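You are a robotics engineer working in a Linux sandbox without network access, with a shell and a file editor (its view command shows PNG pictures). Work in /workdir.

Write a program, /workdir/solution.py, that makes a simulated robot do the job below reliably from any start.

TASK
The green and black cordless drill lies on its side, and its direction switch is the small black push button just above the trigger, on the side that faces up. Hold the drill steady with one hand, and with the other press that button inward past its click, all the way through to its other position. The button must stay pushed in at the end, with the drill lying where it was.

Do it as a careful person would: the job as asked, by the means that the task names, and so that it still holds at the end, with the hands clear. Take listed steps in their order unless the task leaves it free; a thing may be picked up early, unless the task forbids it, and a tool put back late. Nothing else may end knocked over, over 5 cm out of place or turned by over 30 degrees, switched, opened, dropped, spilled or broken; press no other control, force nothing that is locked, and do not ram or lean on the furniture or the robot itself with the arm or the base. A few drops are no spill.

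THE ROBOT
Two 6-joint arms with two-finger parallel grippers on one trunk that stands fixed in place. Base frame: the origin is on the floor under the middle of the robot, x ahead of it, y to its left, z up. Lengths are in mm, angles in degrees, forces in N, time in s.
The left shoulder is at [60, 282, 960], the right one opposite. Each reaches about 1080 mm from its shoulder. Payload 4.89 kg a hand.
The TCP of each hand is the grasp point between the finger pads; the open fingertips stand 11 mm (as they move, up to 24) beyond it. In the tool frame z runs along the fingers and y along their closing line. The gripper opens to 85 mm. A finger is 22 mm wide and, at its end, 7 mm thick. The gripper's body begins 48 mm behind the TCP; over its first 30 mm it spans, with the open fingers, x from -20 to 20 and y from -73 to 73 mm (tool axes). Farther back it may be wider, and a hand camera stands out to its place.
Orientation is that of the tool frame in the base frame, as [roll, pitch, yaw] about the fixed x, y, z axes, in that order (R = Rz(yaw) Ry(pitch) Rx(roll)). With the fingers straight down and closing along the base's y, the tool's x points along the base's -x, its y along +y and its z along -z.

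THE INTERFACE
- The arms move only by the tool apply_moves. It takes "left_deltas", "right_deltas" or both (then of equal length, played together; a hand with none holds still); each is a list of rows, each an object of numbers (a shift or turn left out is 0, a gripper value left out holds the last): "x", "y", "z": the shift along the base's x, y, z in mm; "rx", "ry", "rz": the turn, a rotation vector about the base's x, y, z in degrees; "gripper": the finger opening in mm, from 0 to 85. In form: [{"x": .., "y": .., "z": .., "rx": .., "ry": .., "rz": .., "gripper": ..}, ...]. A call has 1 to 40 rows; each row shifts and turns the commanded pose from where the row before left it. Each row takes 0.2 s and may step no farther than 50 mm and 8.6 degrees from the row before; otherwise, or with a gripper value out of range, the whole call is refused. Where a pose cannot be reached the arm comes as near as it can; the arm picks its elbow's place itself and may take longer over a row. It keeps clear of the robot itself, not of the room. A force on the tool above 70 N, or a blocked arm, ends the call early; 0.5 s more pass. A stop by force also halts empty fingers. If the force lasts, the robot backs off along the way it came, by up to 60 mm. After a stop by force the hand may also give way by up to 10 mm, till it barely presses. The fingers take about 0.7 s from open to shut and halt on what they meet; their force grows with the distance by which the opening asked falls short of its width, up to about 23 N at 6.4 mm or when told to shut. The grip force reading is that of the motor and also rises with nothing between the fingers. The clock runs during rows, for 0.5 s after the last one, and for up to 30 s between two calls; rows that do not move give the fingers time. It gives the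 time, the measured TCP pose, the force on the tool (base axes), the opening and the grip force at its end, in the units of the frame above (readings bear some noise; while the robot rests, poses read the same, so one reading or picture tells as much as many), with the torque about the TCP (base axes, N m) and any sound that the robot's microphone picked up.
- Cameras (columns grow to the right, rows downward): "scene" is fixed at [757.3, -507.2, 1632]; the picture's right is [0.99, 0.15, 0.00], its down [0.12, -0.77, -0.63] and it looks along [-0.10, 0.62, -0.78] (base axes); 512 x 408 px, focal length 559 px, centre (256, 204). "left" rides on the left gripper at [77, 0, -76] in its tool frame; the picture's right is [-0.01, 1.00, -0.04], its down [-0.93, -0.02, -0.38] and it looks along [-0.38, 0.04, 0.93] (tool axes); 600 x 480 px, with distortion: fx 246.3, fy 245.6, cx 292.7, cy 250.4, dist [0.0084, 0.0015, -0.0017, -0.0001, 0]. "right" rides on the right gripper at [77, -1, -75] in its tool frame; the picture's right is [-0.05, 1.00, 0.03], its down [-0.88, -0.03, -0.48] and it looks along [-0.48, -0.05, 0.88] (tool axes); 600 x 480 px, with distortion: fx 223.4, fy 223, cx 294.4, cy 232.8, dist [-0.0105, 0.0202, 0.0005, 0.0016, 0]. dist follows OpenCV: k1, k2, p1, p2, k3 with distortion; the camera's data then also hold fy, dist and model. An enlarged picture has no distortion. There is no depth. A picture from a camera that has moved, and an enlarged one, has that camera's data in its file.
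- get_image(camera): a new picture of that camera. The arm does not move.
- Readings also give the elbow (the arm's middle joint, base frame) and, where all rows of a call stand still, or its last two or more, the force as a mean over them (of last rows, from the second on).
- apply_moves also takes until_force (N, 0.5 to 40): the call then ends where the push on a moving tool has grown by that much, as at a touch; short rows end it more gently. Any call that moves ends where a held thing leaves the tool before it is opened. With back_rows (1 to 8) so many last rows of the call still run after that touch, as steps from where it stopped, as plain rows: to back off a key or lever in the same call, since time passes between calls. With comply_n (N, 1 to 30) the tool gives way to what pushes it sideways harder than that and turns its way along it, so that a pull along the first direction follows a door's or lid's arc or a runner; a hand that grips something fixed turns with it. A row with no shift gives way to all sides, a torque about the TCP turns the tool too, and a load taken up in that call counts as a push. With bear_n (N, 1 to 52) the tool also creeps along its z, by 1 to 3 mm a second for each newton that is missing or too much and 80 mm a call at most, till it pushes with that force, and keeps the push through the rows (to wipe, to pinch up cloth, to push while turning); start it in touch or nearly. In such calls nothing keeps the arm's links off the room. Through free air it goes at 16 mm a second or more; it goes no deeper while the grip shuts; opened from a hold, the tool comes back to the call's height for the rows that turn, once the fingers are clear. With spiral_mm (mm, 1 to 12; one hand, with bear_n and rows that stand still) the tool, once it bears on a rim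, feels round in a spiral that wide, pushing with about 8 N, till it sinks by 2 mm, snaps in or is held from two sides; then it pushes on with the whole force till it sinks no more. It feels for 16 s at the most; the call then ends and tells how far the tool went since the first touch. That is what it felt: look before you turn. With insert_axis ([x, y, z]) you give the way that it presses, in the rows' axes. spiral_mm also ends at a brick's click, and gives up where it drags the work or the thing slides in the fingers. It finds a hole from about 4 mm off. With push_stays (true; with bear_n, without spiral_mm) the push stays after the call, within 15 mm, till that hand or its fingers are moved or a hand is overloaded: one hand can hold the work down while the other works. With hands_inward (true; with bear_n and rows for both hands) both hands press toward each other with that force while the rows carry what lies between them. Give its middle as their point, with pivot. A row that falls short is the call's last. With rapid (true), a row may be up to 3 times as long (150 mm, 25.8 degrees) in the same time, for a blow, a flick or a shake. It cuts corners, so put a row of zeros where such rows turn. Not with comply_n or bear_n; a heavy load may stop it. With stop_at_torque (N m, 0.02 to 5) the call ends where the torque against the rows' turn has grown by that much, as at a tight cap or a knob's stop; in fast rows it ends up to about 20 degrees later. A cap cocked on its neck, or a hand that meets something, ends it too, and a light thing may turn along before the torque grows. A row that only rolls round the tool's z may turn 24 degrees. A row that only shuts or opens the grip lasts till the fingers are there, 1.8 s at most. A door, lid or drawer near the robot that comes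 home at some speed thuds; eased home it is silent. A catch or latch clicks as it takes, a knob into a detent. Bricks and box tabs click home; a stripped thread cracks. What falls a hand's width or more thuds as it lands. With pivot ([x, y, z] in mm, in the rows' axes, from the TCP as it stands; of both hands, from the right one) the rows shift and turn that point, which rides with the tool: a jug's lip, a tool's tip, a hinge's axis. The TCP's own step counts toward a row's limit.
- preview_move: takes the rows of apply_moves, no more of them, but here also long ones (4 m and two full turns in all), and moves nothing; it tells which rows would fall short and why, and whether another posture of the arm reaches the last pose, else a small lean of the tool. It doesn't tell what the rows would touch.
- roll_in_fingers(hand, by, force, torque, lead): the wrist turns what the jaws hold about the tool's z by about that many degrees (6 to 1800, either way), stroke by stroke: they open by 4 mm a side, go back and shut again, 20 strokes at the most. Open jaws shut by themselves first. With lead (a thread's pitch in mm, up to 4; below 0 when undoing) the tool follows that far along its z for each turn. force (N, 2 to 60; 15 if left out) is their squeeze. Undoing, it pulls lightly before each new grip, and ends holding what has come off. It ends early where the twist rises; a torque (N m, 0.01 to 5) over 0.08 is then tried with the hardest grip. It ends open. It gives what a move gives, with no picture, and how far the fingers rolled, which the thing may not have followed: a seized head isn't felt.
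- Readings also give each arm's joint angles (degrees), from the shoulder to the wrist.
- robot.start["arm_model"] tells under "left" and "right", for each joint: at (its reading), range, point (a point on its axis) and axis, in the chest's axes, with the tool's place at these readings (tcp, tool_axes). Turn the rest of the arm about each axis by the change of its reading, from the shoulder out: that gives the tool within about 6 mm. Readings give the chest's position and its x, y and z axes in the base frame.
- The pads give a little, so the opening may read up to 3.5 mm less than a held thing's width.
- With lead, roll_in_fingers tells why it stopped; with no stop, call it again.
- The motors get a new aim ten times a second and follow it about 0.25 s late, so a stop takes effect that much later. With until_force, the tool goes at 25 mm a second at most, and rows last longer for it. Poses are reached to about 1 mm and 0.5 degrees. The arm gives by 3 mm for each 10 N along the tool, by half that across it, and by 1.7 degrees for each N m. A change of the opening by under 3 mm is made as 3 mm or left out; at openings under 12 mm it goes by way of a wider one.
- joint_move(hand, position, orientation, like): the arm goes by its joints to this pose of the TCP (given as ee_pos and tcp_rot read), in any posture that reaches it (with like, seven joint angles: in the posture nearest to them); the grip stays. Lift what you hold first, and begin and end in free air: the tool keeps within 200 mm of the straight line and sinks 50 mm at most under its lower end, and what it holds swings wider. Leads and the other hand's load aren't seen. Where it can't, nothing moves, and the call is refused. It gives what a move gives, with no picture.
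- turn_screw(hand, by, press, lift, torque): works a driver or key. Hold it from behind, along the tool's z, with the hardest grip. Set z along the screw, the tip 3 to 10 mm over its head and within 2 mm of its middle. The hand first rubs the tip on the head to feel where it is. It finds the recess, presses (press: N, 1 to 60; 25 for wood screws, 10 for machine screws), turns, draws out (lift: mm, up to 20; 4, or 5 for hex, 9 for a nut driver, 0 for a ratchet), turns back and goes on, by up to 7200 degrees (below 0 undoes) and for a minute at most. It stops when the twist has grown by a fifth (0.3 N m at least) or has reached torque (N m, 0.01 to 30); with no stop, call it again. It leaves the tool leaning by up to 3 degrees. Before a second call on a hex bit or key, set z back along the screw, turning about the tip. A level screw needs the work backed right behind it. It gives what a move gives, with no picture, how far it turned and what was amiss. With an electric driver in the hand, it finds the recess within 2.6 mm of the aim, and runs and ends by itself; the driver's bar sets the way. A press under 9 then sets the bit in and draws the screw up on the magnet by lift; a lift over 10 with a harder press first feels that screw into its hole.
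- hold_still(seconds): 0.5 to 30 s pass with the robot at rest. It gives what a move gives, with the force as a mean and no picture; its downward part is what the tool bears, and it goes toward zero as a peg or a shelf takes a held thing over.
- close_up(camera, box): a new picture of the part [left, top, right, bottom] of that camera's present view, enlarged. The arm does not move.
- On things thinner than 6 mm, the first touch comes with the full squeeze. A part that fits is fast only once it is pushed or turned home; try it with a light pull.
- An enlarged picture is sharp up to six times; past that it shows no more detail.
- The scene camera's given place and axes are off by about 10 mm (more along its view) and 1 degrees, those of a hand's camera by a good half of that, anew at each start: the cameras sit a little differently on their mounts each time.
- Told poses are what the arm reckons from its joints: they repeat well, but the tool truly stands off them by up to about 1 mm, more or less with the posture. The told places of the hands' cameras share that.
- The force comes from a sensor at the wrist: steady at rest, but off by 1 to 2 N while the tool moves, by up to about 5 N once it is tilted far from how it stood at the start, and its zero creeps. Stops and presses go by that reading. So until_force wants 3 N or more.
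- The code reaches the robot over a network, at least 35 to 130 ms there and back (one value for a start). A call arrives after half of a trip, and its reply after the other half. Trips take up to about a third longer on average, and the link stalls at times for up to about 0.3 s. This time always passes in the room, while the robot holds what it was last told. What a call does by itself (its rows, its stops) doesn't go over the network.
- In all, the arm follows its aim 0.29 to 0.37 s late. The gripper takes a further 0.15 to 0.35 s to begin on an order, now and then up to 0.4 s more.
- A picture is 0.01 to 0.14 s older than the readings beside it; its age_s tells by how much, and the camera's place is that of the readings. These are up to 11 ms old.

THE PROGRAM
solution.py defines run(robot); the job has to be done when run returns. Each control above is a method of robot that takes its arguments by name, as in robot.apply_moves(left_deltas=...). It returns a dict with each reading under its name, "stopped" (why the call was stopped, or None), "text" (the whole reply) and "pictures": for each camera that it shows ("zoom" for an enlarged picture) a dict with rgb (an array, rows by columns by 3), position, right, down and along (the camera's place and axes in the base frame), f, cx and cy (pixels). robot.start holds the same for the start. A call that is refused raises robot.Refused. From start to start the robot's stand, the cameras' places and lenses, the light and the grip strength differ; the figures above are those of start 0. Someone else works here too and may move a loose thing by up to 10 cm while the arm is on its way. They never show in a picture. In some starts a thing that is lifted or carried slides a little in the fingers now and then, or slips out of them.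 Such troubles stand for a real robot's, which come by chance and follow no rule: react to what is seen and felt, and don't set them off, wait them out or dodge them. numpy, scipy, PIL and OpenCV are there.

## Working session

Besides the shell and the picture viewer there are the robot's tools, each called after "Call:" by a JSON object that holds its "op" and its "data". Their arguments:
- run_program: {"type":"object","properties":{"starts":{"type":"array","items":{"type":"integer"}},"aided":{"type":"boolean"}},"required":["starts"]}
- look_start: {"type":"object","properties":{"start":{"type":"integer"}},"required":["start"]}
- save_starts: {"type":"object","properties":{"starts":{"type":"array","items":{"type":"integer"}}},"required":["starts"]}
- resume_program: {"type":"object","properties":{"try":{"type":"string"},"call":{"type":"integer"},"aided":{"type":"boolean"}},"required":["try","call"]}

Start 0 reads:
t: 0.0
left_ee_pos: [537.5, 285.4, 1089.4]
left_tcp_rot: [180.0, 0.0, -180.0]
left_ft_force: [0.0, 0.0, 0.0]
left_wrist_torque: [0.0, 0.0, 0.0]
left_width: 85.3
left_grasp_force: 0.0
left_joint angles: [0.1, -1.4, 0.0, 99.3, 97.8, 90.0, 0.1]
left_elbow: [49.1, 412.9, 1385.0]
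right_ee_pos: [505.1, -242.7, 1160.9]
right_tcp_rot: [-180.0, 0.0, -180.0]
right_ft_force: [0.0, 0.0, 0.0]
right_wrist_torque: [0.0, 0.0, 0.0]
right_width: 85.3
right_grasp_force: 0.0
right_joint angles: [5.5, -4.3, 0.0, 91.5, 87.2, 90.0, 5.5]
right_elbow: [28.2, -416.1, 1384.0]
chest position: [0.1, -0.1, 960.0]
chest axes: [[1.0, 0.0001, 0.0], [-0.0001, 1.0, 0.0], [0.0, 0.0, 1.0]]
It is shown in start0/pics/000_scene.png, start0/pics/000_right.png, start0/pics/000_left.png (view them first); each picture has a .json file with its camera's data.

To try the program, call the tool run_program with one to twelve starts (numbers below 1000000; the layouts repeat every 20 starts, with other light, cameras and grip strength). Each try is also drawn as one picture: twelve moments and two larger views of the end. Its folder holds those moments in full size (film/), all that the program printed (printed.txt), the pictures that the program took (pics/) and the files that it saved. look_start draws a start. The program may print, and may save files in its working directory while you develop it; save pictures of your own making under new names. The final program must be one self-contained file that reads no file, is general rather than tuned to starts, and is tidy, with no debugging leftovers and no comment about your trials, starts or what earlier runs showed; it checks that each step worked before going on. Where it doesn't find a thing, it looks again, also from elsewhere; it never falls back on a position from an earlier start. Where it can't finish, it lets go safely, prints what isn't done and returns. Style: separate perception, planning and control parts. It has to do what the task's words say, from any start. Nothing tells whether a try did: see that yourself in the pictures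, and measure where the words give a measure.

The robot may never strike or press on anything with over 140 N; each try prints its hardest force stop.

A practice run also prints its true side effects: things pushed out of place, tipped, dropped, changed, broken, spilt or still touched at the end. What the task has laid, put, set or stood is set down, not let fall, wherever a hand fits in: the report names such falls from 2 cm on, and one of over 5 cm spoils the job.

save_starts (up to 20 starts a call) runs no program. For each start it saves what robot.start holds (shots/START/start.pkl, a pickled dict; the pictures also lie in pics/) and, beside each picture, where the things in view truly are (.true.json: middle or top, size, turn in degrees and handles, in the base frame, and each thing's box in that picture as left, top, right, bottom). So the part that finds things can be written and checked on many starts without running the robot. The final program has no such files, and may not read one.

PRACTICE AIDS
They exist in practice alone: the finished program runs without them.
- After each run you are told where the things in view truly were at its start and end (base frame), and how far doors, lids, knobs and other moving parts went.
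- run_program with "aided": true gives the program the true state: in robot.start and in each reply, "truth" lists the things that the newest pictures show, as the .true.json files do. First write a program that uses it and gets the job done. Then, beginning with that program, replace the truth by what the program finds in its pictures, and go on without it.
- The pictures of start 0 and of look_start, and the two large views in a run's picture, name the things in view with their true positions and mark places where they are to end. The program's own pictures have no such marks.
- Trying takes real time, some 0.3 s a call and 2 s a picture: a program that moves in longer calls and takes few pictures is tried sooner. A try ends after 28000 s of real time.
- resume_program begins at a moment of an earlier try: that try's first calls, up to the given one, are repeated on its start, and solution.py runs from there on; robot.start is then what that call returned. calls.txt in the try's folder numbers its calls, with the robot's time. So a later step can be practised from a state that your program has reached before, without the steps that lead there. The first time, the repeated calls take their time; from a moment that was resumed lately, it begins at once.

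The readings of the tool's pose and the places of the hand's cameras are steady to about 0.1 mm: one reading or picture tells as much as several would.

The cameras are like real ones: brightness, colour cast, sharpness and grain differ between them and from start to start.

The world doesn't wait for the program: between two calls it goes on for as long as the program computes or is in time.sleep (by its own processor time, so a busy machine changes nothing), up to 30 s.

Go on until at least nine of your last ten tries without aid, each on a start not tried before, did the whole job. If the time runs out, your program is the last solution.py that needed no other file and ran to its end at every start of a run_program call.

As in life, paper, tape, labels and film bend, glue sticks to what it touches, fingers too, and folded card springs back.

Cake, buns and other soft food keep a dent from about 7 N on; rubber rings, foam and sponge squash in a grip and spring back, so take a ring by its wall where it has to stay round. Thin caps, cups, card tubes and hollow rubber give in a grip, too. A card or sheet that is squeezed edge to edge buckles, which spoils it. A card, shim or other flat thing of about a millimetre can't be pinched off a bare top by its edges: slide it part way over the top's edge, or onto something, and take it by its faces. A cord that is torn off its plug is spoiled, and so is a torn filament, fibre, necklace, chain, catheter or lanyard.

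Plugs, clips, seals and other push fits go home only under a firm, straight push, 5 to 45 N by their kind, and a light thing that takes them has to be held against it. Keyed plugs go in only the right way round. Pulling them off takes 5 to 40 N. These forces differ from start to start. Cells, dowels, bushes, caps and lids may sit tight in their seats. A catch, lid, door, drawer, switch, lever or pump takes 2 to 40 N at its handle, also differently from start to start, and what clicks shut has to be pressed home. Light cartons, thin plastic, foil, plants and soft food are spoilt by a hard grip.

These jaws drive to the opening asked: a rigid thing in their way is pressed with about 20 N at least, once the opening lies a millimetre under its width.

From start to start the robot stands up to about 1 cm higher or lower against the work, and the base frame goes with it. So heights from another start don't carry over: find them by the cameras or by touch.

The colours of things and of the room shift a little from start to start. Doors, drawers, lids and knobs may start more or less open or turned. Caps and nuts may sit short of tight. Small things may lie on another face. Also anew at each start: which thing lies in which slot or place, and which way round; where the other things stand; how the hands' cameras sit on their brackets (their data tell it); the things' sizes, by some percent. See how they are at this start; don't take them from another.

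```bash
cd /workdir; ls -laR . | head -50; cat start0/pics/*.json; nproc; free -g
```

```text
.:
total 16
drwxr-xr-x  4 agent agent 4096 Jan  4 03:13 .
drwxr-xr-x 22 root  root  4096 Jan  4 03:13 ..
drwxr-xr-x  2 agent agent 4096 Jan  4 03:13 pics
drwxr-xr-x  3 agent agent 4096 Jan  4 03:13 start0

./pics:
total 8
drwxr-xr-x 2 agent agent 4096 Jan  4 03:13 .
drwxr-xr-x 4 agent agent 4096 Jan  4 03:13 ..

./start0:
total 12
drwxr-xr-x 3 agent agent 4096 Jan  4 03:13 .
drwxr-xr-x 4 agent agent 4096 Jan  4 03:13 ..
drwxr-xr-x 2 agent agent 4096 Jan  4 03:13 pics

./start0/pics:
total 1036
drwxr-xr-x 2 agent agent   4096 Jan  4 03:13 .
drwxr-xr-x 3 agent agent   4096 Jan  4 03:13 ..
-rw-r--r-- 1 agent agent    274 Jan  1  1970 000_left.json
-rw-r--r-- 1 agent agent 349860 Jan  1  1970 000_left.png
-rw-r--r-- 1 agent agent    276 Jan  1  1970 000_right.json
-rw-r--r-- 1 agent agent 402919 Jan  1  1970 000_right.png
-rw-r--r-- 1 agent agent    196 Jan  1  1970 000_scene.json
-rw-r--r-- 1 agent agent 280768 Jan  1  1970 000_scene.png
{"position": [461.3, 285.8, 1165.4], "right": [0.0067, 0.9991, 0.0416], "down": [0.9259, -0.0219, 0.3772], "along": [0.3777, 0.036, -0.9252], "f": 246.3, "cx": 292.7, "cy": 250.4, "fy": 245.6, "dist": [0.0084, 0.0015, -0.0017, -0.0001, 0], "model": "radial", "age_s": 0.027}{"position": [428.8, -244.1, 1235.3], "right": [0.053, 0.9983, -0.0246], "down": [0.8764, -0.0347, 0.4802], "along": [0.4785, -0.0471, -0.8768], "f": 223.4, "cx": 294.4, "cy": 232.8, "fy": 223.0, "dist": [-0.0105, 0.0202, 0.0005, 0.0016, 0], "model": "radial", "age_s": 0.034}{"position": [757.3, -507.2, 1632.0], "right": [0.9884, 0.1519, 0.0], "down": [0.1183, -0.7701, -0.6269], "along": [-0.0952, 0.6196, -0.7791], "f": 558.7, "cx": 256.0, "cy": 204.0, "age_s": 0.041}2
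               total        used        free      shared  buff/cache   available
Mem:               3           0           3           0           0           3
Swap:              0           0           0
```

View /workdir/start0/pics/000_scene.png

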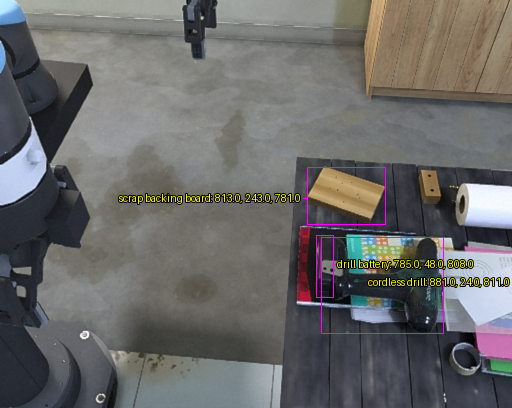

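View /workdir/start0/pics/000_right.png

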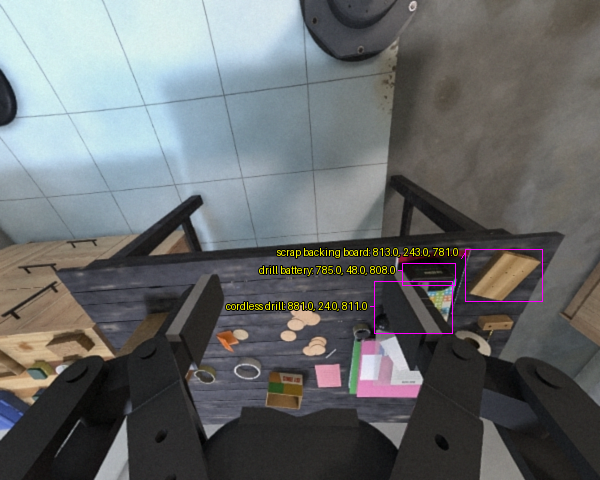

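View /workdir/start0/pics/000_left.png

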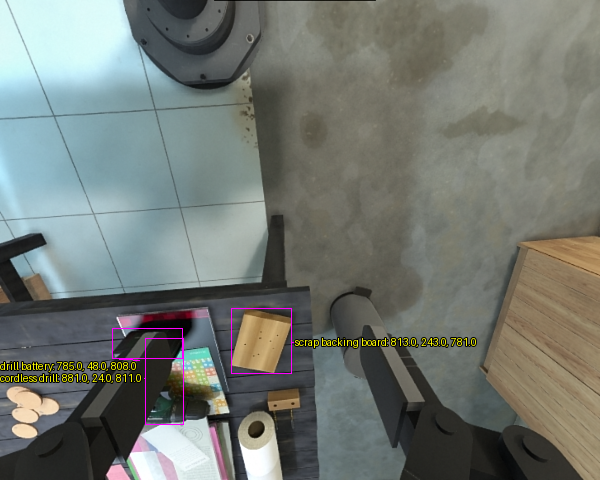

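Call:
{"op": "save_starts", "data": {"starts": [0,1,2,3,4,5,6,7,8,9,10,11,12,13,14,15,16,17,18,19]}}

```text
shots/0: start.pkl, pics/000_scene.true.json, pics/000_right.true.json, pics/000_left.true.json
shots/1: start.pkl, pics/000_scene.true.json, pics/000_right.true.json, pics/000_left.true.json
shots/2: start.pkl, pics/000_scene.true.json, pics/000_right.true.json, pics/000_left.true.json
shots/3: start.pkl, pics/000_scene.true.json, pics/000_right.true.json, pics/000_left.true.json
shots/4: start.pkl, pics/000_scene.true.json, pics/000_right.true.json, pics/000_left.true.json
shots/5: start.pkl, pics/000_scene.true.json, pics/000_right.true.json, pics/000_left.true.json
shots/6: start.pkl, pics/000_scene.true.json, pics/000_right.true.json, pics/000_left.true.json
shots/7: start.pkl, pics/000_scene.true.json, pics/000_right.true.json, pics/000_left.true.json
shots/8: start.pkl, pics/000_scene.true.json, pics/000_right.true.json, pics/000_left.true.json
shots/9: start.pkl, pics/000_scene.true.json, pics/000_right.true.json, pics/000_left.true.json
shots/10: start.pkl, pics/000_scene.true.json, pics/000_right.true.json, pics/000_left.true.json
shots/11: start.pkl, pics/000_scene.true.json, pics/000_right.true.json, pics/000_left.true.json
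shots/12: start.pkl, pics/000_scene.true.json, pics/000_right.true.json, pics/000_left.true.json
shots/13: start.pkl, pics/000_scene.true.json, pics/000_right.true.json, pics/000_left.true.json
shots/14: start.pkl, pics/000_scene.true.json, pics/000_right.true.json, pics/000_left.true.json
shots/15: start.pkl, pics/000_scene.true.json, pics/000_right.true.json, pics/000_left.true.json
shots/16: start.pkl, pics/000_scene.true.json, pics/000_right.true.json, pics/000_left.true.json
shots/17: start.pkl, pics/000_scene.true.json, pics/000_right.true.json, pics/000_left.true.json
shots/18: start.pkl, pics/000_scene.true.json, pics/000_right.true.json, pics/000_left.true.json
shots/19: start.pkl, pics/000_scene.true.json, pics/000_right.true.json, pics/000_left.true.json
```

```bash
cd /workdir; ls shots/0 shots/0/pics; cat shots/0/pics/000_scene.true.json; python3 -c "
import pickle
d=pickle.load(open('shots/0/start.pkl','rb'))
for k,v in d.items():
    if k=='pictures':
        for c,p in v.items(): print(c,{a:(b if a!='rgb' else b.shape) for a,b in p.items()})
    else: print(k,v)
"; python3 -V; pip list 2>/dev/null
```

```text
shots/0:
pics
start.pkl

shots/0/pics:
000_left.json
000_left.png
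000_left.true.json
000_right.json
000_right.png
000_right.true.json
000_scene.json
000_scene.png
000_scene.true.json
{"time_s": 0.0, "things": [{"name": "cordless drill", "centre": [881.0, 24.0, 811.0], "size": [160.0, 59.0, 208.0], "yaw": -87.0, "tilt": 90, "foot_top_z": [781.0, 842.0], "handles": [[865.0, 20.0, 809.0]], "box": [321, 237, 443, 333]}, {"name": "scrap backing board", "centre": [813.0, 243.0, 781.0], "size": [130.0, 90.0, 18.0], "yaw": -17.0, "tilt": 0, "foot_top_z": [772.0, 790.0], "box": [307, 167, 385, 224]}, {"name": "drill battery", "centre": [785.0, 48.0, 808.0], "size": [97.0, 56.0, 30.0], "yaw": -87.0, "tilt": 90, "foot_top_z": [780.0, 836.0], "box": [316, 235, 333, 297]}]}stopped None
text t: 0.0
left_ee_pos: [537.5, 285.4, 1089.4]
left_tcp_rot: [180.0, 0.0, -180.0]
left_ft_force: [0.0, 0.0, 0.0]
left_wrist_torque: [0.0, 0.0, 0.0]
left_width: 85.3
left_grasp_force: 0.0
left_joint angles: [0.1, -1.4, 0.0, 99.3, 97.8, 90.0, 0.1]
left_elbow: [49.1, 412.9, 1385.0]
right_ee_pos: [505.1, -242.7, 1160.9]
right_tcp_rot: [-180.0, 0.0, -180.0]
right_ft_force: [0.0, 0.0, 0.0]
right_wrist_torque: [0.0, 0.0, 0.0]
right_width: 85.3
right_grasp_force: 0.0
right_joint angles: [5.5, -4.3, 0.0, 91.5, 87.2, 90.0, 5.5]
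right_elbow: [28.2, -416.1, 1384.0]
chest position: [0.1, -0.1, 960.0]
chest axes: [[1.0, 0.0001, 0.0], [-0.0001, 1.0, 0.0], [0.0, 0.0, 1.0]]
t 0.0
left_ee_pos [537.5, 285.4, 1089.4]
left_tcp_rot [180.0, 0.0, -180.0]
left_ft_force [0.0, 0.0, 0.0]
left_wrist_torque [0.0, 0.0, 0.0]
left_width 85.3
left_grasp_force 0.0
left_joint angles [0.1, -1.4, 0.0, 99.3, 97.8, 90.0, 0.1]
left_elbow [49.1, 412.9, 1385.0]
right_ee_pos [505.1, -242.7, 1160.9]
right_tcp_rot [-180.0, 0.0, -180.0]
right_ft_force [0.0, 0.0, 0.0]
right_wrist_torque [0.0, 0.0, 0.0]
right_width 85.3
right_grasp_force 0.0
right_joint angles [5.5, -4.3, 0.0, 91.5, 87.2, 90.0, 5.5]
right_elbow [28.2, -416.1, 1384.0]
chest position [0.1, -0.1, 960.0]
chest axes [[1.0, 0.0001, 0.0], [-0.0001, 1.0, 0.0], [0.0, 0.0, 1.0]]
scene {'position': array([ 757.3, -507.2, 1632. ]), 'right': array([0.9884, 0.1519, 0.    ]), 'down': array([ 0.1183, -0.7701, -0.6269]), 'along': array([-0.0952,  0.6196, -0.7791]), 'f': 558.7, 'cx': 256.0, 'cy': 204.0, 'age_s': 0.041, 'rgb': (408, 512, 3)}
right {'position': array([ 428.8, -244.1, 1235.3]), 'right': array([ 0.053 ,  0.9983, -0.0246]), 'down': array([ 0.8764, -0.0347,  0.4802]), 'along': array([ 0.4785, -0.0471, -0.8768]), 'f': 223.4, 'cx': 294.4, 'cy': 232.8, 'fy': 223.0, 'dist': array([-0.0105,  0.0202,  0.0005,  0.0016,  0.    ]), 'model': 'radial', 'age_s': 0.034, 'rgb': (480, 600, 3)}
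left {'position': array([ 461.3,  285.8, 1165.4]), 'right': array([0.0067, 0.9991, 0.0416]), 'down': array([ 0.9259, -0.0219,  0.3772]), 'along': array([ 0.3777,  0.036 , -0.9252]), 'f': 246.3, 'cx': 292.7, 'cy': 250.4, 'fy': 245.6, 'dist': array([ 0.0084,  0.0015, -0.0017, -0.0001,  0.    ]), 'model': 'radial', 'age_s': 0.027, 'rgb': (480, 600, 3)}
arm_model {'left': {'at': [0.06, -1.43, 0.0, 99.28, 97.84, 89.99, 0.09], 'range': [[-170.0, 170.0], [-95.0, 112.0], [0.0, 0.0], [2.0, 164.0], [-66.0, 273.0], [-170.0, 170.0], [-175.0, 175.0]], 'point': [[60.0, 420.0, 0.0], [59.9, 282.0, 0.0], [59.9, 282.0, 0.0], [49.4, 413.0, 424.9], [437.7, 412.6, 371.3], [437.6, 285.6, 371.3], [537.6, 285.5, 271.3]], 'axis': [[0.0, 0.0, -1.0], [0.001, 1.0, 0.0], [0.0, 0.0, 0.0], [0.001, 1.0, 0.0], [-0.001, -1.0, 0.0], [1.0, -0.001, -0.0002], [0.0002, 0.0001, 1.0]], 'slides': [False, False, False, False, False, False, False], 'tcp': [537.6, 285.5, 129.3], 'tool_axes': [[-1.0, -0.0005, 0.0002], [-0.0005, 1.0, -0.0001], [-0.0002, -0.0001, -1.0]]}, 'right': {'at': [5.5, -4.25, 0.0, 91.46, 87.22, 89.99, 5.48], 'range': [[-170.0, 170.0], [-95.0, 112.0], [0.0, 0.0], [2.0, 164.0], [-66.0, 273.0], [-170.0, 170.0], [-175.0, 175.0]], 'point': [[60.0, -420.0, 0.0], [46.8, -282.6, 0.0], [46.8, -282.6, 0.0], [28.0, -416.1, 423.8], [417.7, -378.6, 442.9], [405.5, -252.1, 442.9], [505.1, -242.5, 342.9]], 'axis': [[0.0, 0.0, 1.0], [-0.0958, 0.9954, 0.0], [0.0, 0.0, 0.0], [-0.0958, 0.9954, 0.0], [0.0958, -0.9954, 0.0], [-0.9954, -0.0958, -0.0002], [0.0002, 0.0001, -1.0]], 'slides': [False, False, False, False, False, False, False], 'tcp': [505.1, -242.5, 200.9], 'tool_axes': [[-1.0, -0.0002, -0.0002], [-0.0002, 1.0, 0.0001], [0.0002, 0.0001, -1.0]]}}
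Python 3.13.15
```

```bash
cd /workdir; mkdir -p dev; cat > dev/mont.py <<'E'
import pickle,numpy as np,cv2,json
ims=[]
for s in range(20):
    d=pickle.load(open(f'shots/{s}/start.pkl','rb'))
    im=d['pictures']['scene']['rgb'][:,:,::-1].copy()
    cv2.putText(im,str(s),(5,25),0,0.9,(0,255,255),2)
    ims.append(im)
    t=json.load(open(f'shots/{s}/pics/000_scene.true.json'))
    print(s,d['pictures']['scene']['position'],d['left_ee_pos'],d['right_ee_pos'])
    for o in (t if isinstance(t,list) else t.get('things',t)): print('    ',o)
for k in range(2):
    rows=[np.hstack(ims[k*10+i*4:k*10+i*4+4] if i<2 else ims[k*10+8:k*10+10]+[ims[0]*0]*2) for i in range(3)]
    cv2.imwrite(f'dev/m{k}.png',np.vstack(rows))
E
python3 dev/mont.py
```

```text
0 [ 757.3 -507.2 1632. ] [537.5, 285.4, 1089.4] [505.1, -242.7, 1160.9]
     {'name': 'cordless drill', 'centre': [881.0, 24.0, 811.0], 'size': [160.0, 59.0, 208.0], 'yaw': -87.0, 'tilt': 90, 'foot_top_z': [781.0, 842.0], 'handles': [[865.0, 20.0, 809.0]], 'box': [321, 237, 443, 333]}
     {'name': 'scrap backing board', 'centre': [813.0, 243.0, 781.0], 'size': [130.0, 90.0, 18.0], 'yaw': -17.0, 'tilt': 0, 'foot_top_z': [772.0, 790.0], 'box': [307, 167, 385, 224]}
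     {'name': 'drill battery', 'centre': [785.0, 48.0, 808.0], 'size': [97.0, 56.0, 30.0], 'yaw': -87.0, 'tilt': 90, 'foot_top_z': [780.0, 836.0], 'box': [316, 235, 333, 297]}
1 [1282.9 -273.1 1490.6] [504.4, 335.9, 1157.7] [531.1, -179.5, 1178.3]
     {'name': 'cordless drill', 'centre': [854.0, 130.0, 824.0], 'size': [160.0, 59.0, 208.0], 'yaw': -84.0, 'tilt': 91, 'foot_top_z': [792.0, 855.0], 'handles': [[839.0, 126.0, 821.0]], 'box': [323, 257, 420, 369]}
2 [ 923.6 -423.6 1644.7] [614.7, 381.6, 1147.1] [523.1, -200.5, 1115.5]
     {'name': 'cordless drill', 'centre': [922.0, 50.0, 809.0], 'size': [160.0, 59.0, 208.0], 'yaw': -89.0, 'tilt': 91, 'foot_top_z': [779.0, 840.0], 'handles': [[906.0, 47.0, 806.0]], 'box': [301, 266, 405, 369]}
3 [ 811.6 -618.  1408.4] [583.1, 262.3, 1165.8] [539.5, -153.0, 1174.5]
     {'name': 'cordless drill', 'centre': [920.0, 77.0, 820.0], 'size': [160.0, 59.0, 208.0], 'yaw': -85.0, 'tilt': 90, 'foot_top_z': [789.0, 850.0], 'handles': [[904.0, 73.0, 817.0]], 'box': [310, 279, 437, 362]}
4 [ 939.1 -467.6 1468.7] [494.2, 264.4, 1154.7] [465.8, -88.5, 1161.9]
     {'name': 'cordless drill', 'centre': [846.0, 124.0, 813.0], 'size': [160.0, 59.0, 208.0], 'yaw': -84.0, 'tilt': 91, 'foot_top_z': [782.0, 844.0], 'handles': [[831.0, 120.0, 810.0]], 'box': [307, 255, 441, 369]}
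     {'name': 'drill battery', 'centre': [750.0, 144.0, 809.0], 'size': [97.0, 56.0, 30.0], 'yaw': -84.0, 'tilt': 91, 'foot_top_z': [781.0, 838.0], 'box': [300, 251, 331, 314]}
5 [ 820.5 -883.1 1722.4] [522.2, 204.1, 1164.3] [450.1, -149.7, 1201.0]
     {'name': 'cordless drill', 'centre': [886.0, 43.0, 821.0], 'size': [160.0, 59.0, 208.0], 'yaw': -90.0, 'tilt': 91, 'foot_top_z': [791.0, 852.0], 'handles': [[871.0, 40.0, 818.0]], 'box': [297, 260, 390, 327]}
6 [ 985.3 -552.  1591.2] [526.3, 192.7, 1096.7] [489.0, -273.6, 1116.0]
     {'name': 'cordless drill', 'centre': [909.0, -82.0, 812.0], 'size': [160.0, 59.0, 208.0], 'yaw': -95.0, 'tilt': 91, 'foot_top_z': [781.0, 842.0], 'handles': [[893.0, -83.0, 809.0]], 'box': [311, 239, 417, 356]}
7 [ 760.9 -619.1 1438.8] [506.8, 238.4, 1135.4] [531.3, -179.1, 1094.7]
     {'name': 'cordless drill', 'centre': [926.0, 52.0, 805.0], 'size': [160.0, 59.0, 208.0], 'yaw': -88.0, 'tilt': 90, 'foot_top_z': [774.0, 835.0], 'handles': [[910.0, 49.0, 802.0]], 'box': [327, 270, 454, 352]}
8 [1061.5 -547.6 1482. ] [521.4, 205.1, 1135.1] [588.5, -216.0, 1112.1]
     {'name': 'cordless drill', 'centre': [900.0, 21.0, 823.0], 'size': [160.0, 59.0, 208.0], 'yaw': -89.0, 'tilt': 91, 'foot_top_z': [792.0, 854.0], 'handles': [[884.0, 18.0, 820.0]], 'box': [314, 267, 445, 389]}
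     {'name': 'drill battery', 'centre': [806.0, 50.0, 819.0], 'size': [97.0, 56.0, 30.0], 'yaw': -89.0, 'tilt': 91, 'foot_top_z': [791.0, 848.0], 'box': [306, 261, 344, 322]}
9 [1061.5 -492.8 1492.6] [639.3, 310.2, 1129.9] [570.5, -185.8, 1143.4]
     {'name': 'cordless drill', 'centre': [917.0, 74.0, 819.0], 'size': [160.0, 59.0, 208.0], 'yaw': -83.0, 'tilt': 90, 'foot_top_z': [789.0, 850.0], 'handles': [[902.0, 70.0, 817.0]], 'box': [308, 251, 437, 366]}
     {'name': 'scrap backing board', 'centre': [860.0, 293.0, 790.0], 'size': [130.0, 90.0, 18.0], 'yaw': 35.0, 'tilt': 0, 'foot_top_z': [781.0, 799.0], 'box': [347, 211, 425, 250]}
     {'name': 'drill battery', 'centre': [820.0, 93.0, 816.0], 'size': [97.0, 56.0, 30.0], 'yaw': -83.0, 'tilt': 90, 'foot_top_z': [788.0, 844.0], 'box': [300, 245, 335, 306]}
10 [ 741.5  591.6 1471.3] [522.8, 202.0, 1135.4] [489.2, -335.5, 1134.4]
     {'name': 'cordless drill', 'centre': [888.0, -121.0, 815.0], 'size': [160.0, 59.0, 208.0], 'yaw': -96.0, 'tilt': 90, 'foot_top_z': [785.0, 845.0], 'handles': [[873.0, -122.0, 812.0]], 'box': [76, 259, 203, 340]}
11 [1305.  -285.9 1563.4] [544.2, 133.3, 1112.6] [515.2, -349.1, 1185.4]
     {'name': 'cordless drill', 'centre': [868.0, -103.0, 813.0], 'size': [160.0, 59.0, 208.0], 'yaw': -95.0, 'tilt': 91, 'foot_top_z': [782.0, 844.0], 'handles': [[852.0, -104.0, 810.0]], 'box': [275, 259, 346, 371]}
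     {'name': 'drill battery', 'centre': [777.0, -65.0, 809.0], 'size': [97.0, 56.0, 30.0], 'yaw': -95.0, 'tilt': 91, 'foot_top_z': [781.0, 838.0], 'box': [291, 256, 344, 278]}
12 [ 928.8 -379.9 1627.4] [546.3, 270.8, 1162.3] [530.0, -183.4, 1149.8]
     {'name': 'cordless drill', 'centre': [856.0, 57.0, 815.0], 'size': [160.0, 59.0, 208.0], 'yaw': -85.0, 'tilt': 90, 'foot_top_z': [784.0, 845.0], 'handles': [[841.0, 53.0, 812.0]], 'box': [307, 265, 416, 376]}
13 [ 919.5  343.9 1634.6] [541.6, 143.2, 1113.8] [681.4, -354.0, 1084.1]
     {'name': 'cordless drill', 'centre': [927.0, -141.0, 810.0], 'size': [160.0, 59.0, 208.0], 'yaw': -97.0, 'tilt': 90, 'foot_top_z': [780.0, 841.0], 'handles': [[911.0, -141.0, 808.0]], 'box': [88, 285, 201, 346]}
     {'name': 'drill battery', 'centre': [837.0, -99.0, 807.0], 'size': [97.0, 56.0, 30.0], 'yaw': -97.0, 'tilt': 90, 'foot_top_z': [779.0, 835.0], 'box': [188, 286, 214, 345]}
     {'name': 'sanded wooden disc', 'centre': [975.0, -451.0, 772.0], 'size': [50.0, 50.0, 3.0], 'yaw': -87.0, 'tilt': 0, 'foot_top_z': [771.0, 774.0], 'box': [77, 209, 100, 226]}
     {'name': 'sanded wooden disc', 'centre': [982.0, -468.0, 775.0], 'size': [50.0, 50.0, 3.0], 'yaw': -87.0, 'tilt': 0, 'foot_top_z': [774.0, 777.0], 'box': [72, 203, 95, 221]}
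14 [1103.  -429.9 1585. ] [582.4, 232.4, 1115.9] [530.2, -181.5, 1186.3]
     {'name': 'cordless drill', 'centre': [912.0, -7.0, 812.0], 'size': [160.0, 59.0, 208.0], 'yaw': -92.0, 'tilt': 90, 'foot_top_z': [781.0, 842.0], 'handles': [[897.0, -9.0, 809.0]], 'box': [303, 253, 399, 369]}
     {'name': 'drill battery', 'centre': [820.0, 27.0, 808.0], 'size': [97.0, 56.0, 30.0], 'yaw': -92.0, 'tilt': 90, 'foot_top_z': [780.0, 836.0], 'box': [295, 245, 336, 293]}
15 [ 998.1 -398.6 1565.2] [613.6, 416.4, 1138.7] [533.5, -172.6, 1127.4]
     {'name': 'cordless drill', 'centre': [857.0, 83.0, 807.0], 'size': [160.0, 59.0, 208.0], 'yaw': -84.0, 'tilt': 91, 'foot_top_z': [777.0, 838.0], 'handles': [[842.0, 79.0, 805.0]], 'box': [302, 254, 410, 364]}
     {'name': 'scrap backing board', 'centre': [792.0, 325.0, 777.0], 'size': [130.0, 90.0, 18.0], 'yaw': 20.0, 'tilt': 0, 'foot_top_z': [768.0, 786.0], 'box': [343, 203, 408, 249]}
16 [1196.  -204.7 1555.6] [508.5, 236.1, 1129.2] [532.5, -175.6, 1097.2]
     {'name': 'cordless drill', 'centre': [871.0, 57.0, 808.0], 'size': [160.0, 59.0, 208.0], 'yaw': -84.0, 'tilt': 91, 'foot_top_z': [777.0, 838.0], 'handles': [[856.0, 53.0, 805.0]], 'box': [290, 256, 369, 370]}
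     {'name': 'drill battery', 'centre': [775.0, 78.0, 805.0], 'size': [97.0, 56.0, 30.0], 'yaw': -84.0, 'tilt': 91, 'foot_top_z': [776.0, 833.0], 'box': [286, 248, 333, 286]}
17 [1548.1  -33.7 1891.6] [542.6, 141.8, 1164.1] [635.1, -393.9, 1093.8]
     {'name': 'cordless drill', 'centre': [921.0, -146.0, 815.0], 'size': [160.0, 59.0, 208.0], 'yaw': -97.0, 'tilt': 90, 'foot_top_z': [785.0, 846.0], 'handles': [[906.0, -147.0, 813.0]], 'box': [171, 255, 259, 348]}
     {'name': 'drill battery', 'centre': [832.0, -105.0, 812.0], 'size': [97.0, 56.0, 30.0], 'yaw': -97.0, 'tilt': 90, 'foot_top_z': [784.0, 840.0], 'box': [217, 255, 261, 280]}
18 [ 910.  -835.  1749.1] [544.9, 253.4, 1086.0] [521.4, -206.0, 1087.7]
     {'name': 'cordless drill', 'centre': [931.0, -9.0, 807.0], 'size': [160.0, 59.0, 208.0], 'yaw': -92.0, 'tilt': 90, 'foot_top_z': [777.0, 837.0], 'handles': [[916.0, -11.0, 804.0]], 'box': [313, 251, 411, 329]}
19 [ 917.9 -565.1 1420. ] [510.7, 231.3, 1113.9] [530.9, -180.7, 1114.9]
     {'name': 'cordless drill', 'centre': [855.0, 92.0, 816.0], 'size': [160.0, 59.0, 208.0], 'yaw': -84.0, 'tilt': 91, 'foot_top_z': [786.0, 847.0], 'handles': [[839.0, 88.0, 814.0]], 'box': [312, 260, 451, 364]}
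     {'name': 'drill battery', 'centre': [758.0, 113.0, 813.0], 'size': [97.0, 56.0, 30.0], 'yaw': -84.0, 'tilt': 91, 'foot_top_z': [785.0, 841.0], 'box': [306, 256, 332, 320]}
     {'name': 'scrap backing board', 'centre': [802.0, 323.0, 786.0], 'size': [130.0, 90.0, 18.0], 'yaw': 34.0, 'tilt': 0, 'foot_top_z': [777.0, 795.0], 'box': [333, 214, 416, 258]}
```

View /workdir/dev/m0.png

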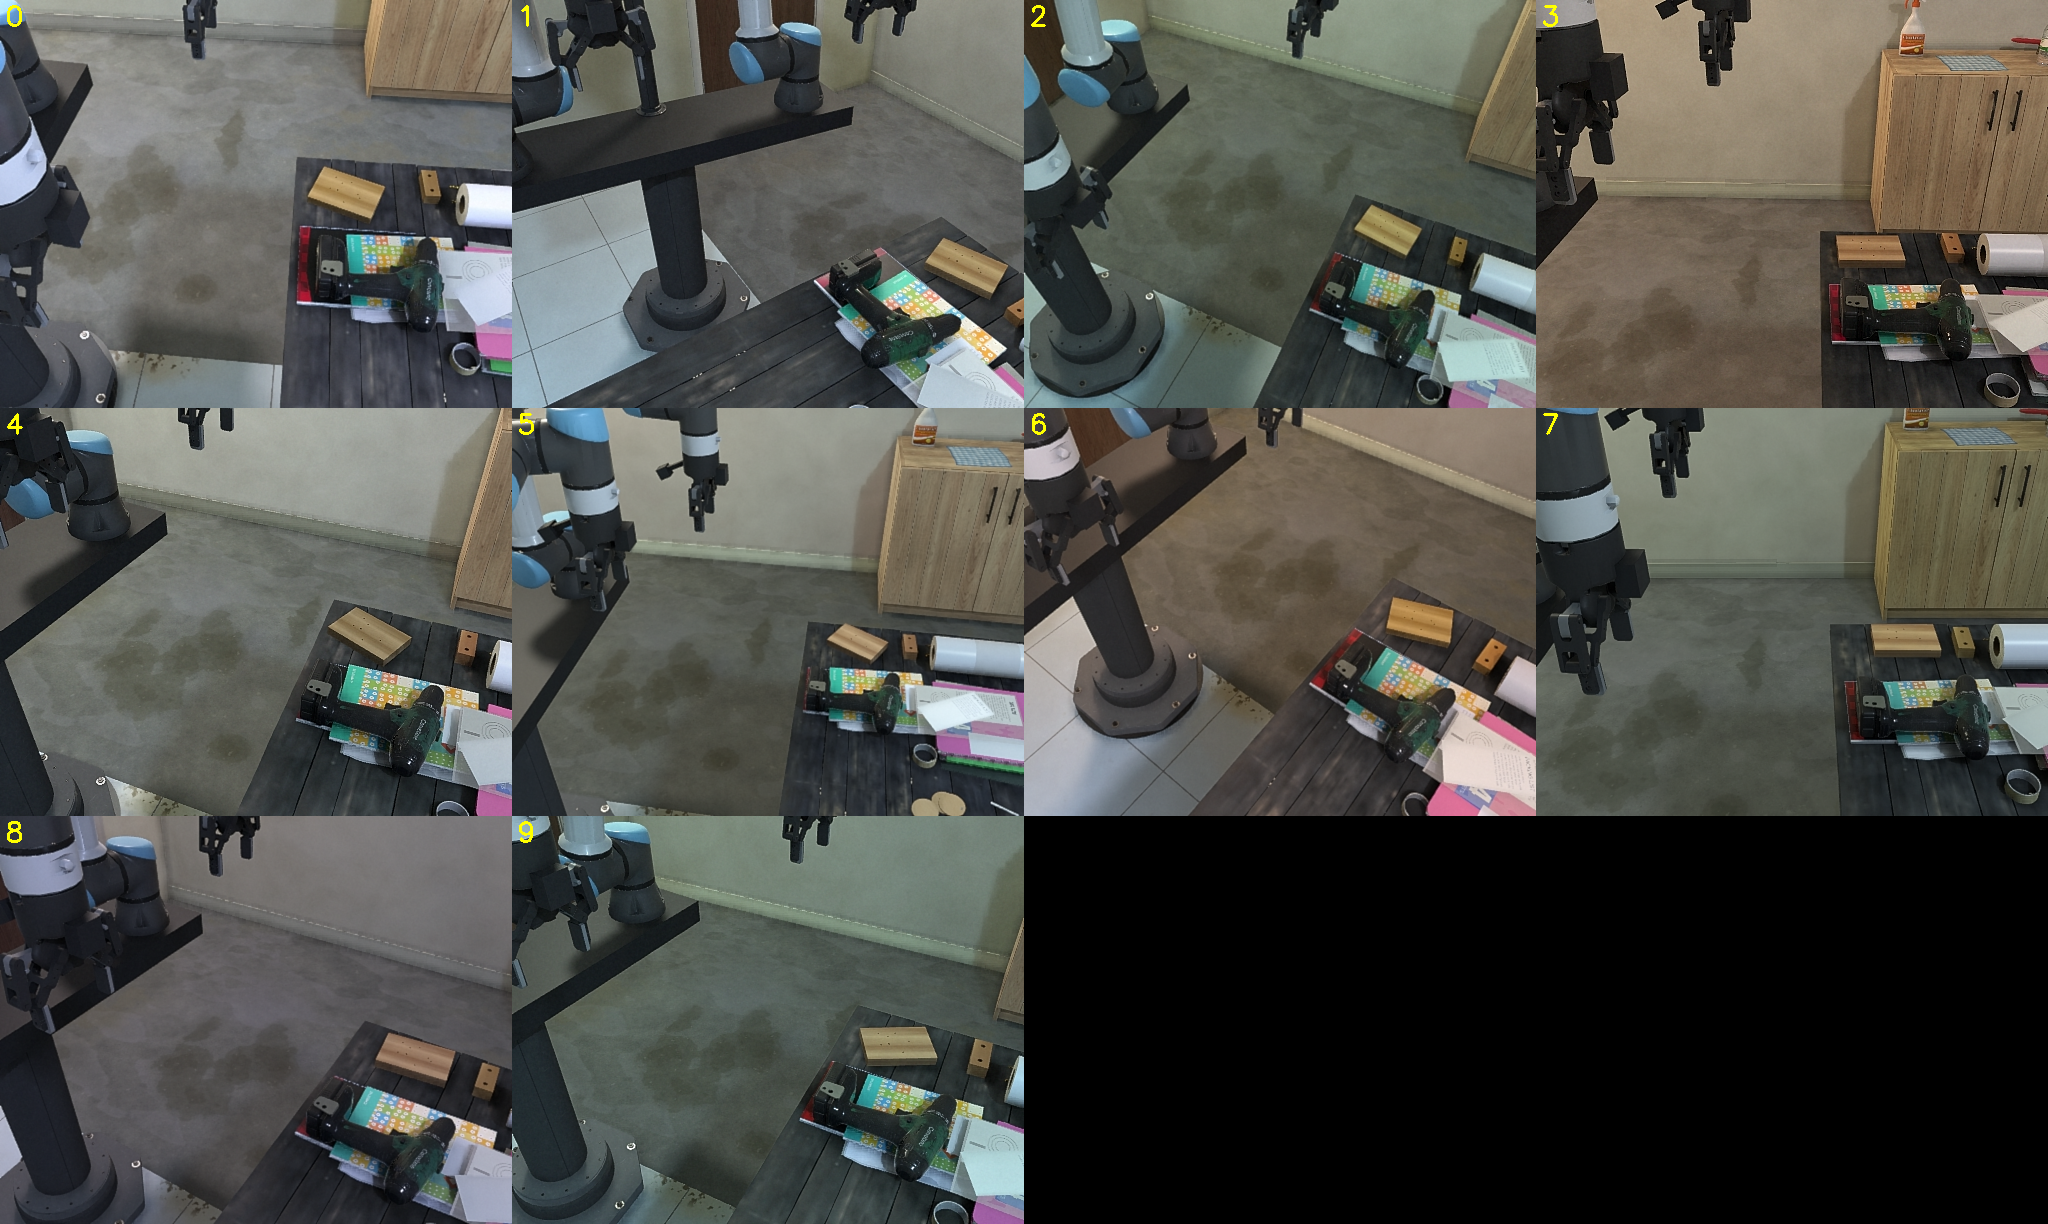

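View /workdir/dev/m1.png

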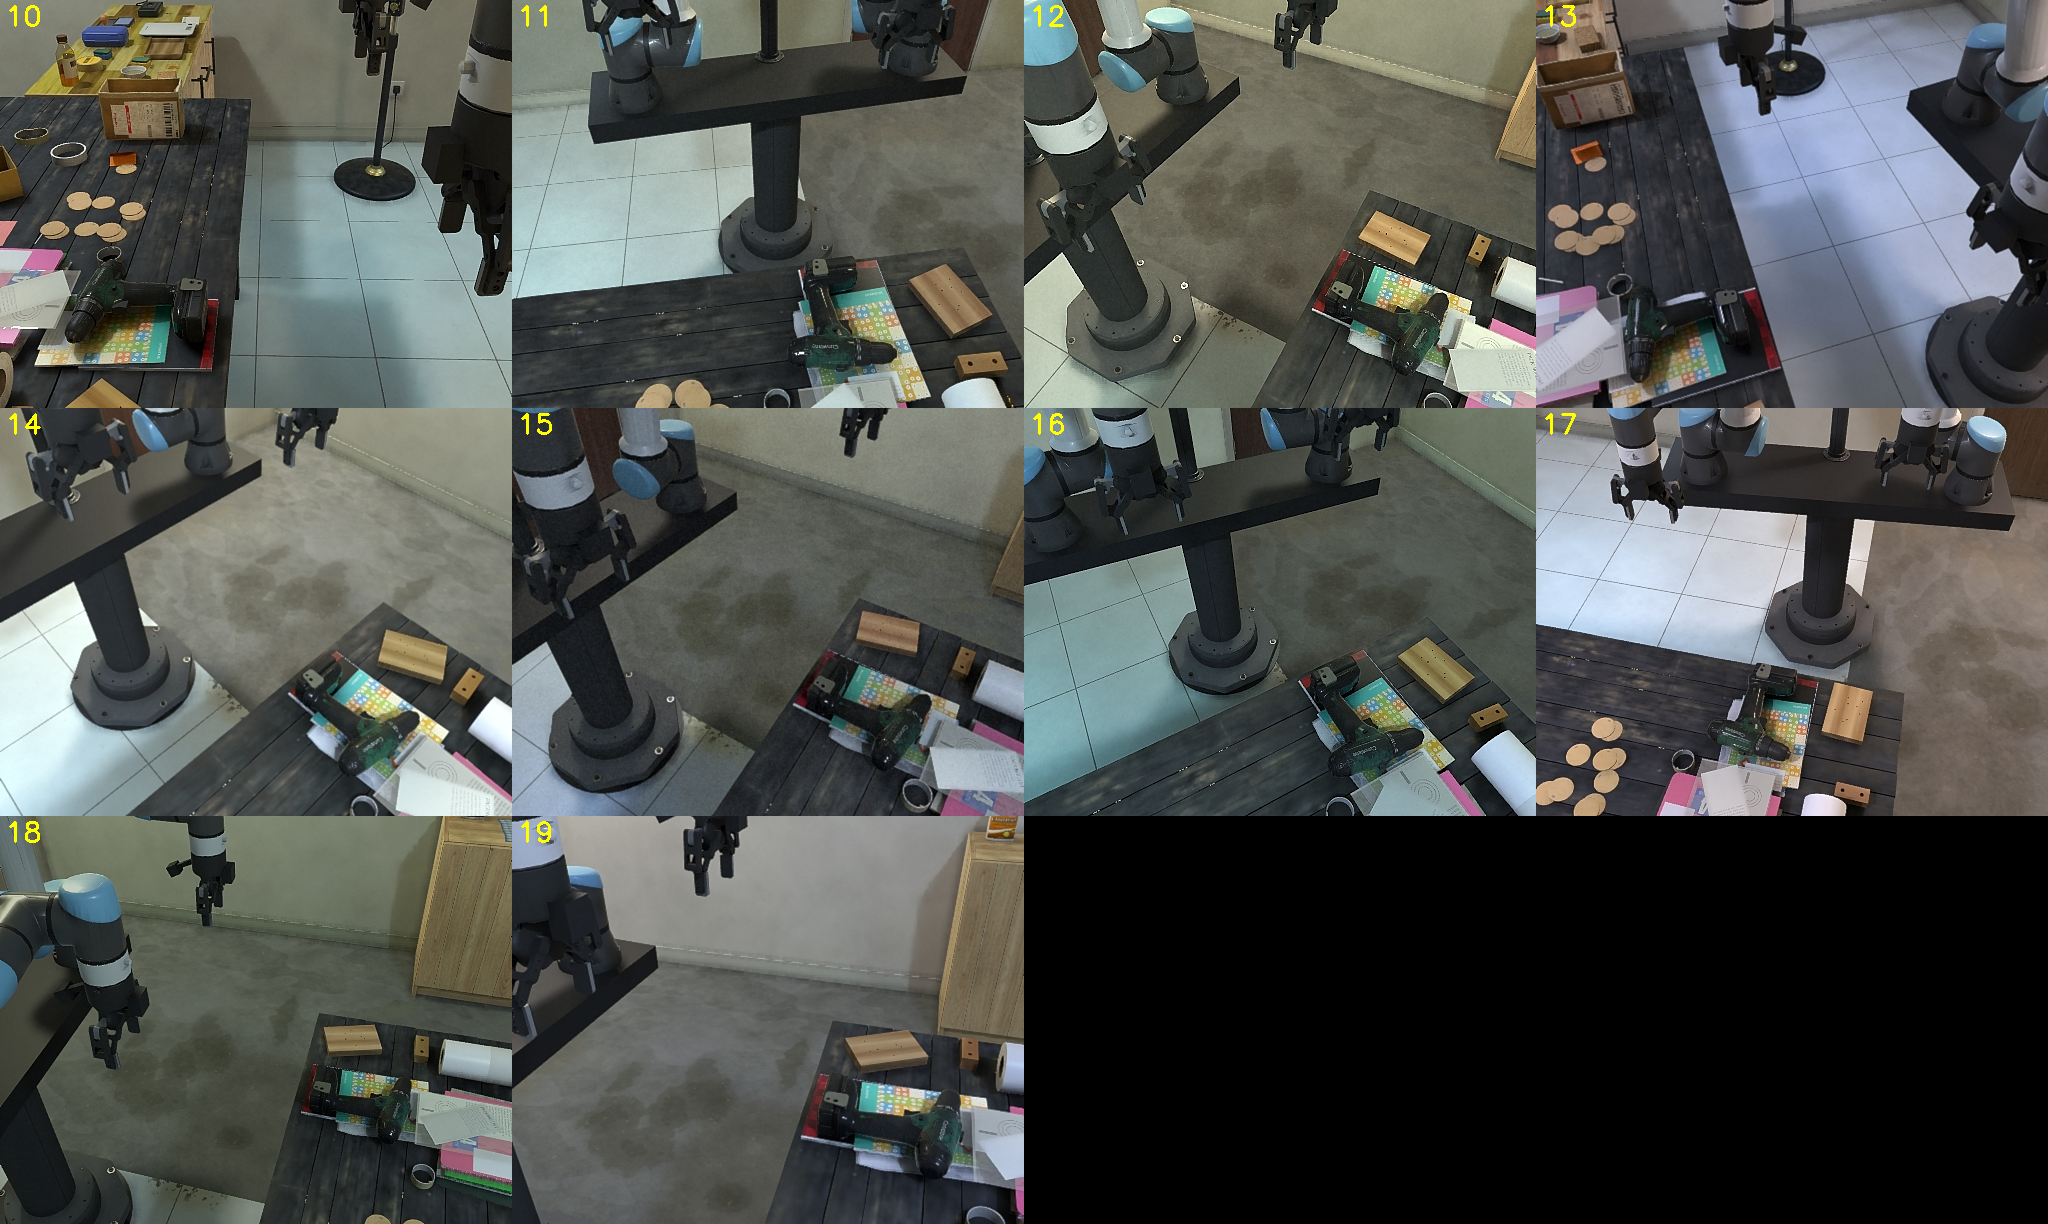

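```bash
cd /workdir; cat > dev/lib.py <<'E'
import numpy as np, cv2, pickle
from scipy.spatial.transform import Rotation as Rot
def RR(rpy): return Rot.from_euler('xyz',rpy,degrees=True).as_matrix()
DOWN=np.array([[-1.,0,0],[0,1,0],[0,0,-1]])
def rz(a): return Rot.from_euler('z',a,degrees=True).as_matrix()
def ry(a): return Rot.from_euler('y',a,degrees=True).as_matrix()
def rx(a): return Rot.from_euler('x',a,degrees=True).as_matrix()
class Ctl:
    def __init__(s,robot):
        s.r=robot; s.last=robot.start; s.n=0
    def pose(s,h): return np.array(s.last[h+'_ee_pos'],float),RR(s.last[h+'_tcp_rot'])
    def rows(s,h,p,R=None,g=None,step=40,astep=7):
        p0,R0=s.pose(h)
        d=np.array(p,float)-p0
        rv=np.zeros(3) if R is None else Rot.from_matrix(R@R0.T).as_rotvec(degrees=True)
        n=max(1,int(np.ceil(max(np.linalg.norm(d)/step,np.linalg.norm(rv)/astep))))
        row=dict(zip(['x','y','z','rx','ry','rz'],map(float,np.r_[d,rv]/n)))
        if g is not None: row['gripper']=g
        return [dict(row) for _ in range(n)]
    def move(s,h,p,R=None,g=None,step=40,astep=7,**kw):
        rows=s.rows(h,p,R,g,step,astep)
        s.last=s.r.apply_moves(**{h+'_deltas':rows},**kw)
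        return s.last
    def save(s,name,obj):
        pickle.dump(obj,open(name+'.pkl','wb'))
E
cat dev/lib.py > solution.py; cat >> solution.py <<'E'
def run(robot):
    c=Ctl(robot)
    print(robot.start.get('truth'))
    T=[t for t in robot.start['truth'] if t['name']=='cordless drill'][0] if isinstance(robot.start['truth'],list) else None
    ctr=np.array(T['centre'])
    pic=robot.start['pictures']['left']
    p0,R0=c.pose('left')
    camt=R0.T@(pic['position']-p0)
    k=0
    out=[]
    for tilt,h,off in [(10,330,(-20,0)),(20,200,(10,0)),(20,160,(20,10))]:
        R=ry(tilt)@DOWN
        cam=ctr+np.array([off[0],off[1],h])
        r=c.move('left',cam-R@camt,R,85)
        print(r['text']); print(list(r['pictures']))
        out.append(r)
        z=robot.close_up(camera='left',box=[150,100,450,340])
        print(z['text']); out.append(z)
    c.save('views',out)
E
```

```text
(no output)
```

Call:
{"op": "run_program", "data": {"starts": [0], "aided": true}}

```text
start 0: the program ran to its end; ended at 5 s after 6 calls; force stops 0; side effects: none; picture: runs/002_start0/film.png
truly, at the start (base frame, mm): cordless drill middle [881.0, 24.0, 811.0], turned -87.0 degrees; scrap backing board middle [813.0, 243.0, 781.0], turned -17.0 degrees; drill battery middle [785.0, 48.0, 808.0], turned -87.0 degrees
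truly, at the end (base frame, mm): cordless drill middle [881.0, 24.0, 811.0], turned -87.0 degrees; drill direction switch middle [923.0, 33.0, 812.0], slid to 3.0 (shut -3.0, open 3.0); drill battery middle [785.0, 48.0, 808.0], turned -87.0 degrees; drill trigger middle [908.0, 54.0, 809.0], slid to -0.0 (shut 0.0, open 8.0); black cash book cover middle [846.0, 76.0, 780.0], turned to -0.0 degrees (shut 0.0, open 175.0); black cash book middle [846.0, 75.0, 776.0], turned -86.0 degrees; drill torque collar middle [957.0, 74.0, 809.0], turned to 288.0 degrees (shut 0.0, open 288.0); chuck sleeve middle [961.0, 105.0, 809.0], turned to 1.5 degrees (shut 0.0, open 180.0); drill chuck middle [961.0, 108.0, 809.0], turned to -0.9 degrees (shut 0.0, open 360.0); patterned exercise book cover middle [925.0, 77.0, 783.0], turned to -0.0 degrees (shut 0.0, open 175.0); patterned exercise book middle [925.0, 75.0, 781.0], turned -83.0 degrees; stapled order booklet middle [925.0, 50.0, 773.0], turned -80.0 degrees; scrap backing board middle [813.0, 243.0, 781.0], turned -17.0 degrees; paper receipt middle [995.0, 88.0, 784.0], its own corners [[970.0, 129.0, 784.0], [975.0, 44.0, 784.0], [1021.0, 47.0, 784.0], [1016.0, 132.0, 784.0]], 100% lying open; white paper sheet middle [1084.0, 41.0, 810.0], its own corners [[1000.0, 35.0, 804.0], [1038.0, -29.0, 806.0], [1167.0, 47.0, 814.0], [1129.0, 112.0, 812.0]], 100% lying open; drill bit block middle [978.0, 287.0, 784.0], turned -84.0 degrees
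truly, parts that move: drill trigger slides from 0 (shut) to 8 (open) mm: -0 at the start, -0 to -0 on the way, -0 at the end; black cash book cover turns from 0 (shut) to 175 (open) degrees: -0 at the start, -0 to -0 on the way, -0 at the end; drill torque collar turns from 0 (shut) to 288 (open) degrees: 288 at the start, 288 to 288 on the way, 288 at the end; chuck sleeve turns from 0 (shut) to 180 (open) degrees: 1.5 at the start, 1.5 to 1.5 on the way, 1.5 at the end; drill chuck turns from 0 (shut) to 360 (open) degrees: -0.9 at the start, -0.9 to -0.9 on the way, -0.9 at the end; patterned exercise book cover turns from 0 (shut) to 175 (open) degrees: -0 at the start, -0 to -0 on the way, -0 at the end; drill direction switch slides from -3 (shut) to 3 (open) mm: 3 at the start, 3 to 3 on the way, 3 at the end
roached as far as the arm can: row 9 (row 9: joint 3 at its end (1 is at the shoulder); short by 17.0 mm and 0.0 degrees)
right_ee_pos: [505.0, -242.7, 1160.9]
right_tcp_rot: [-180.0, 0.0, -180.0]
right_ft_force: [0.3, 0.2, 0.0]
right_wrist_torque: [-0.04, 0.06, 0.0]
right_width: 85.3
right_grasp_force: 0.1
right_joint angles: [5.5, -4.3, 0.0, 91.5, 87.2, 90.0, 5.5]
right_elbow: [28.2, -416.1, 1384.0]
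left joints allow a turn about the tool's z of: [180.0, -160.0]
chest position: [0.1, -0.1, 960.0]
chest axes: [[1.0, -0.0001, 0.0001], [0.0001, 1.0, 0.0], [-0.0001, 0.0, 1.0]]
[]
2.00 times; it has an f, cx and cy of its own
t: 4.0
left_ee_pos: [814.1, 97.4, 1059.1]
left_tcp_rot: [179.8, -7.0, -179.9]
left_ft_force: [-0.5, 0.3, 0.4]
left_wrist_torque: [-0.05, -0.07, 0.03]
left_width: 85.3
left_grasp_force: 0.0
left_joint angles: [13.3, 63.0, 0.0, 3.2, 59.4, 88.5, 13.3]
left_elbow: [427.0, 325.8, 1153.0]
left hand out of reach, approached as far as the arm can: row 1 (row 1: joint 3 at its end (1 is at the shoulder); short by 31.0 mm and 2.0 degrees)
right_ee_pos: [505.2, -242.6, 1160.9]
right_tcp_rot: [-180.0, 0.0, -180.0]
right_ft_force: [0.4, 0.3, -0.1]
right_wrist_torque: [-0.05, 0.06, -0.01]
right_width: 85.3
right_grasp_force: 0.1
right_joint angles: [5.5, -4.2, 0.0, 91.5, 87.2, 90.0, 5.5]
right_elbow: [28.2, -416.1, 1384.0]
left joints allow a turn about the tool's z of: [180.0, -160.0]
chest position: [0.1, -0.1, 960.0]
chest axes: [[1.0, 0.0, 0.0], [0.0, 1.0, 0.0], [0.0, 0.0, 1.0]]
[]
2.00 times; it has an f, cx and cy of its own
t: 5.2
left_ee_pos: [815.9, 97.0, 1055.1]
left_tcp_rot: [-179.8, -6.9, 180.0]
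left_ft_force: [-0.3, 0.4, 0.3]
left_wrist_torque: [-0.08, -0.03, 0.03]
left_width: 85.3
left_grasp_force: 0.0
left_joint angles: [13.2, 62.3, 0.0, 5.2, 60.9, 88.2, 13.2]
left_elbow: [424.9, 327.2, 1157.0]
left hand out of reach, approached as far as the arm can: row 1 (row 1: joint 3 at its end (1 is at the shoulder); short by 35.0 mm and 2.0 degrees)
right_ee_pos: [505.0, -242.7, 1161.0]
right_tcp_rot: [-180.0, 0.0, -180.0]
right_ft_force: [0.1, -0.1, 0.0]
right_wrist_torque: [0.01, 0.02, -0.01]
right_width: 85.3
right_grasp_force: 0.0
right_joint angles: [5.5, -4.3, 0.0, 91.5, 87.2, 90.0, 5.5]
right_elbow: [28.2, -416.1, 1384.0]
left joints allow a turn about the tool's z of: [180.0, -160.0]
chest position: [-0.0, -0.1, 960.0]
chest axes: [[1.0, 0.0, 0.0001], [0.0, 1.0, 0.0], [-0.0001, 0.0, 1.0]]
[]
2.00 times; it has an f, cx and cy of its own
```

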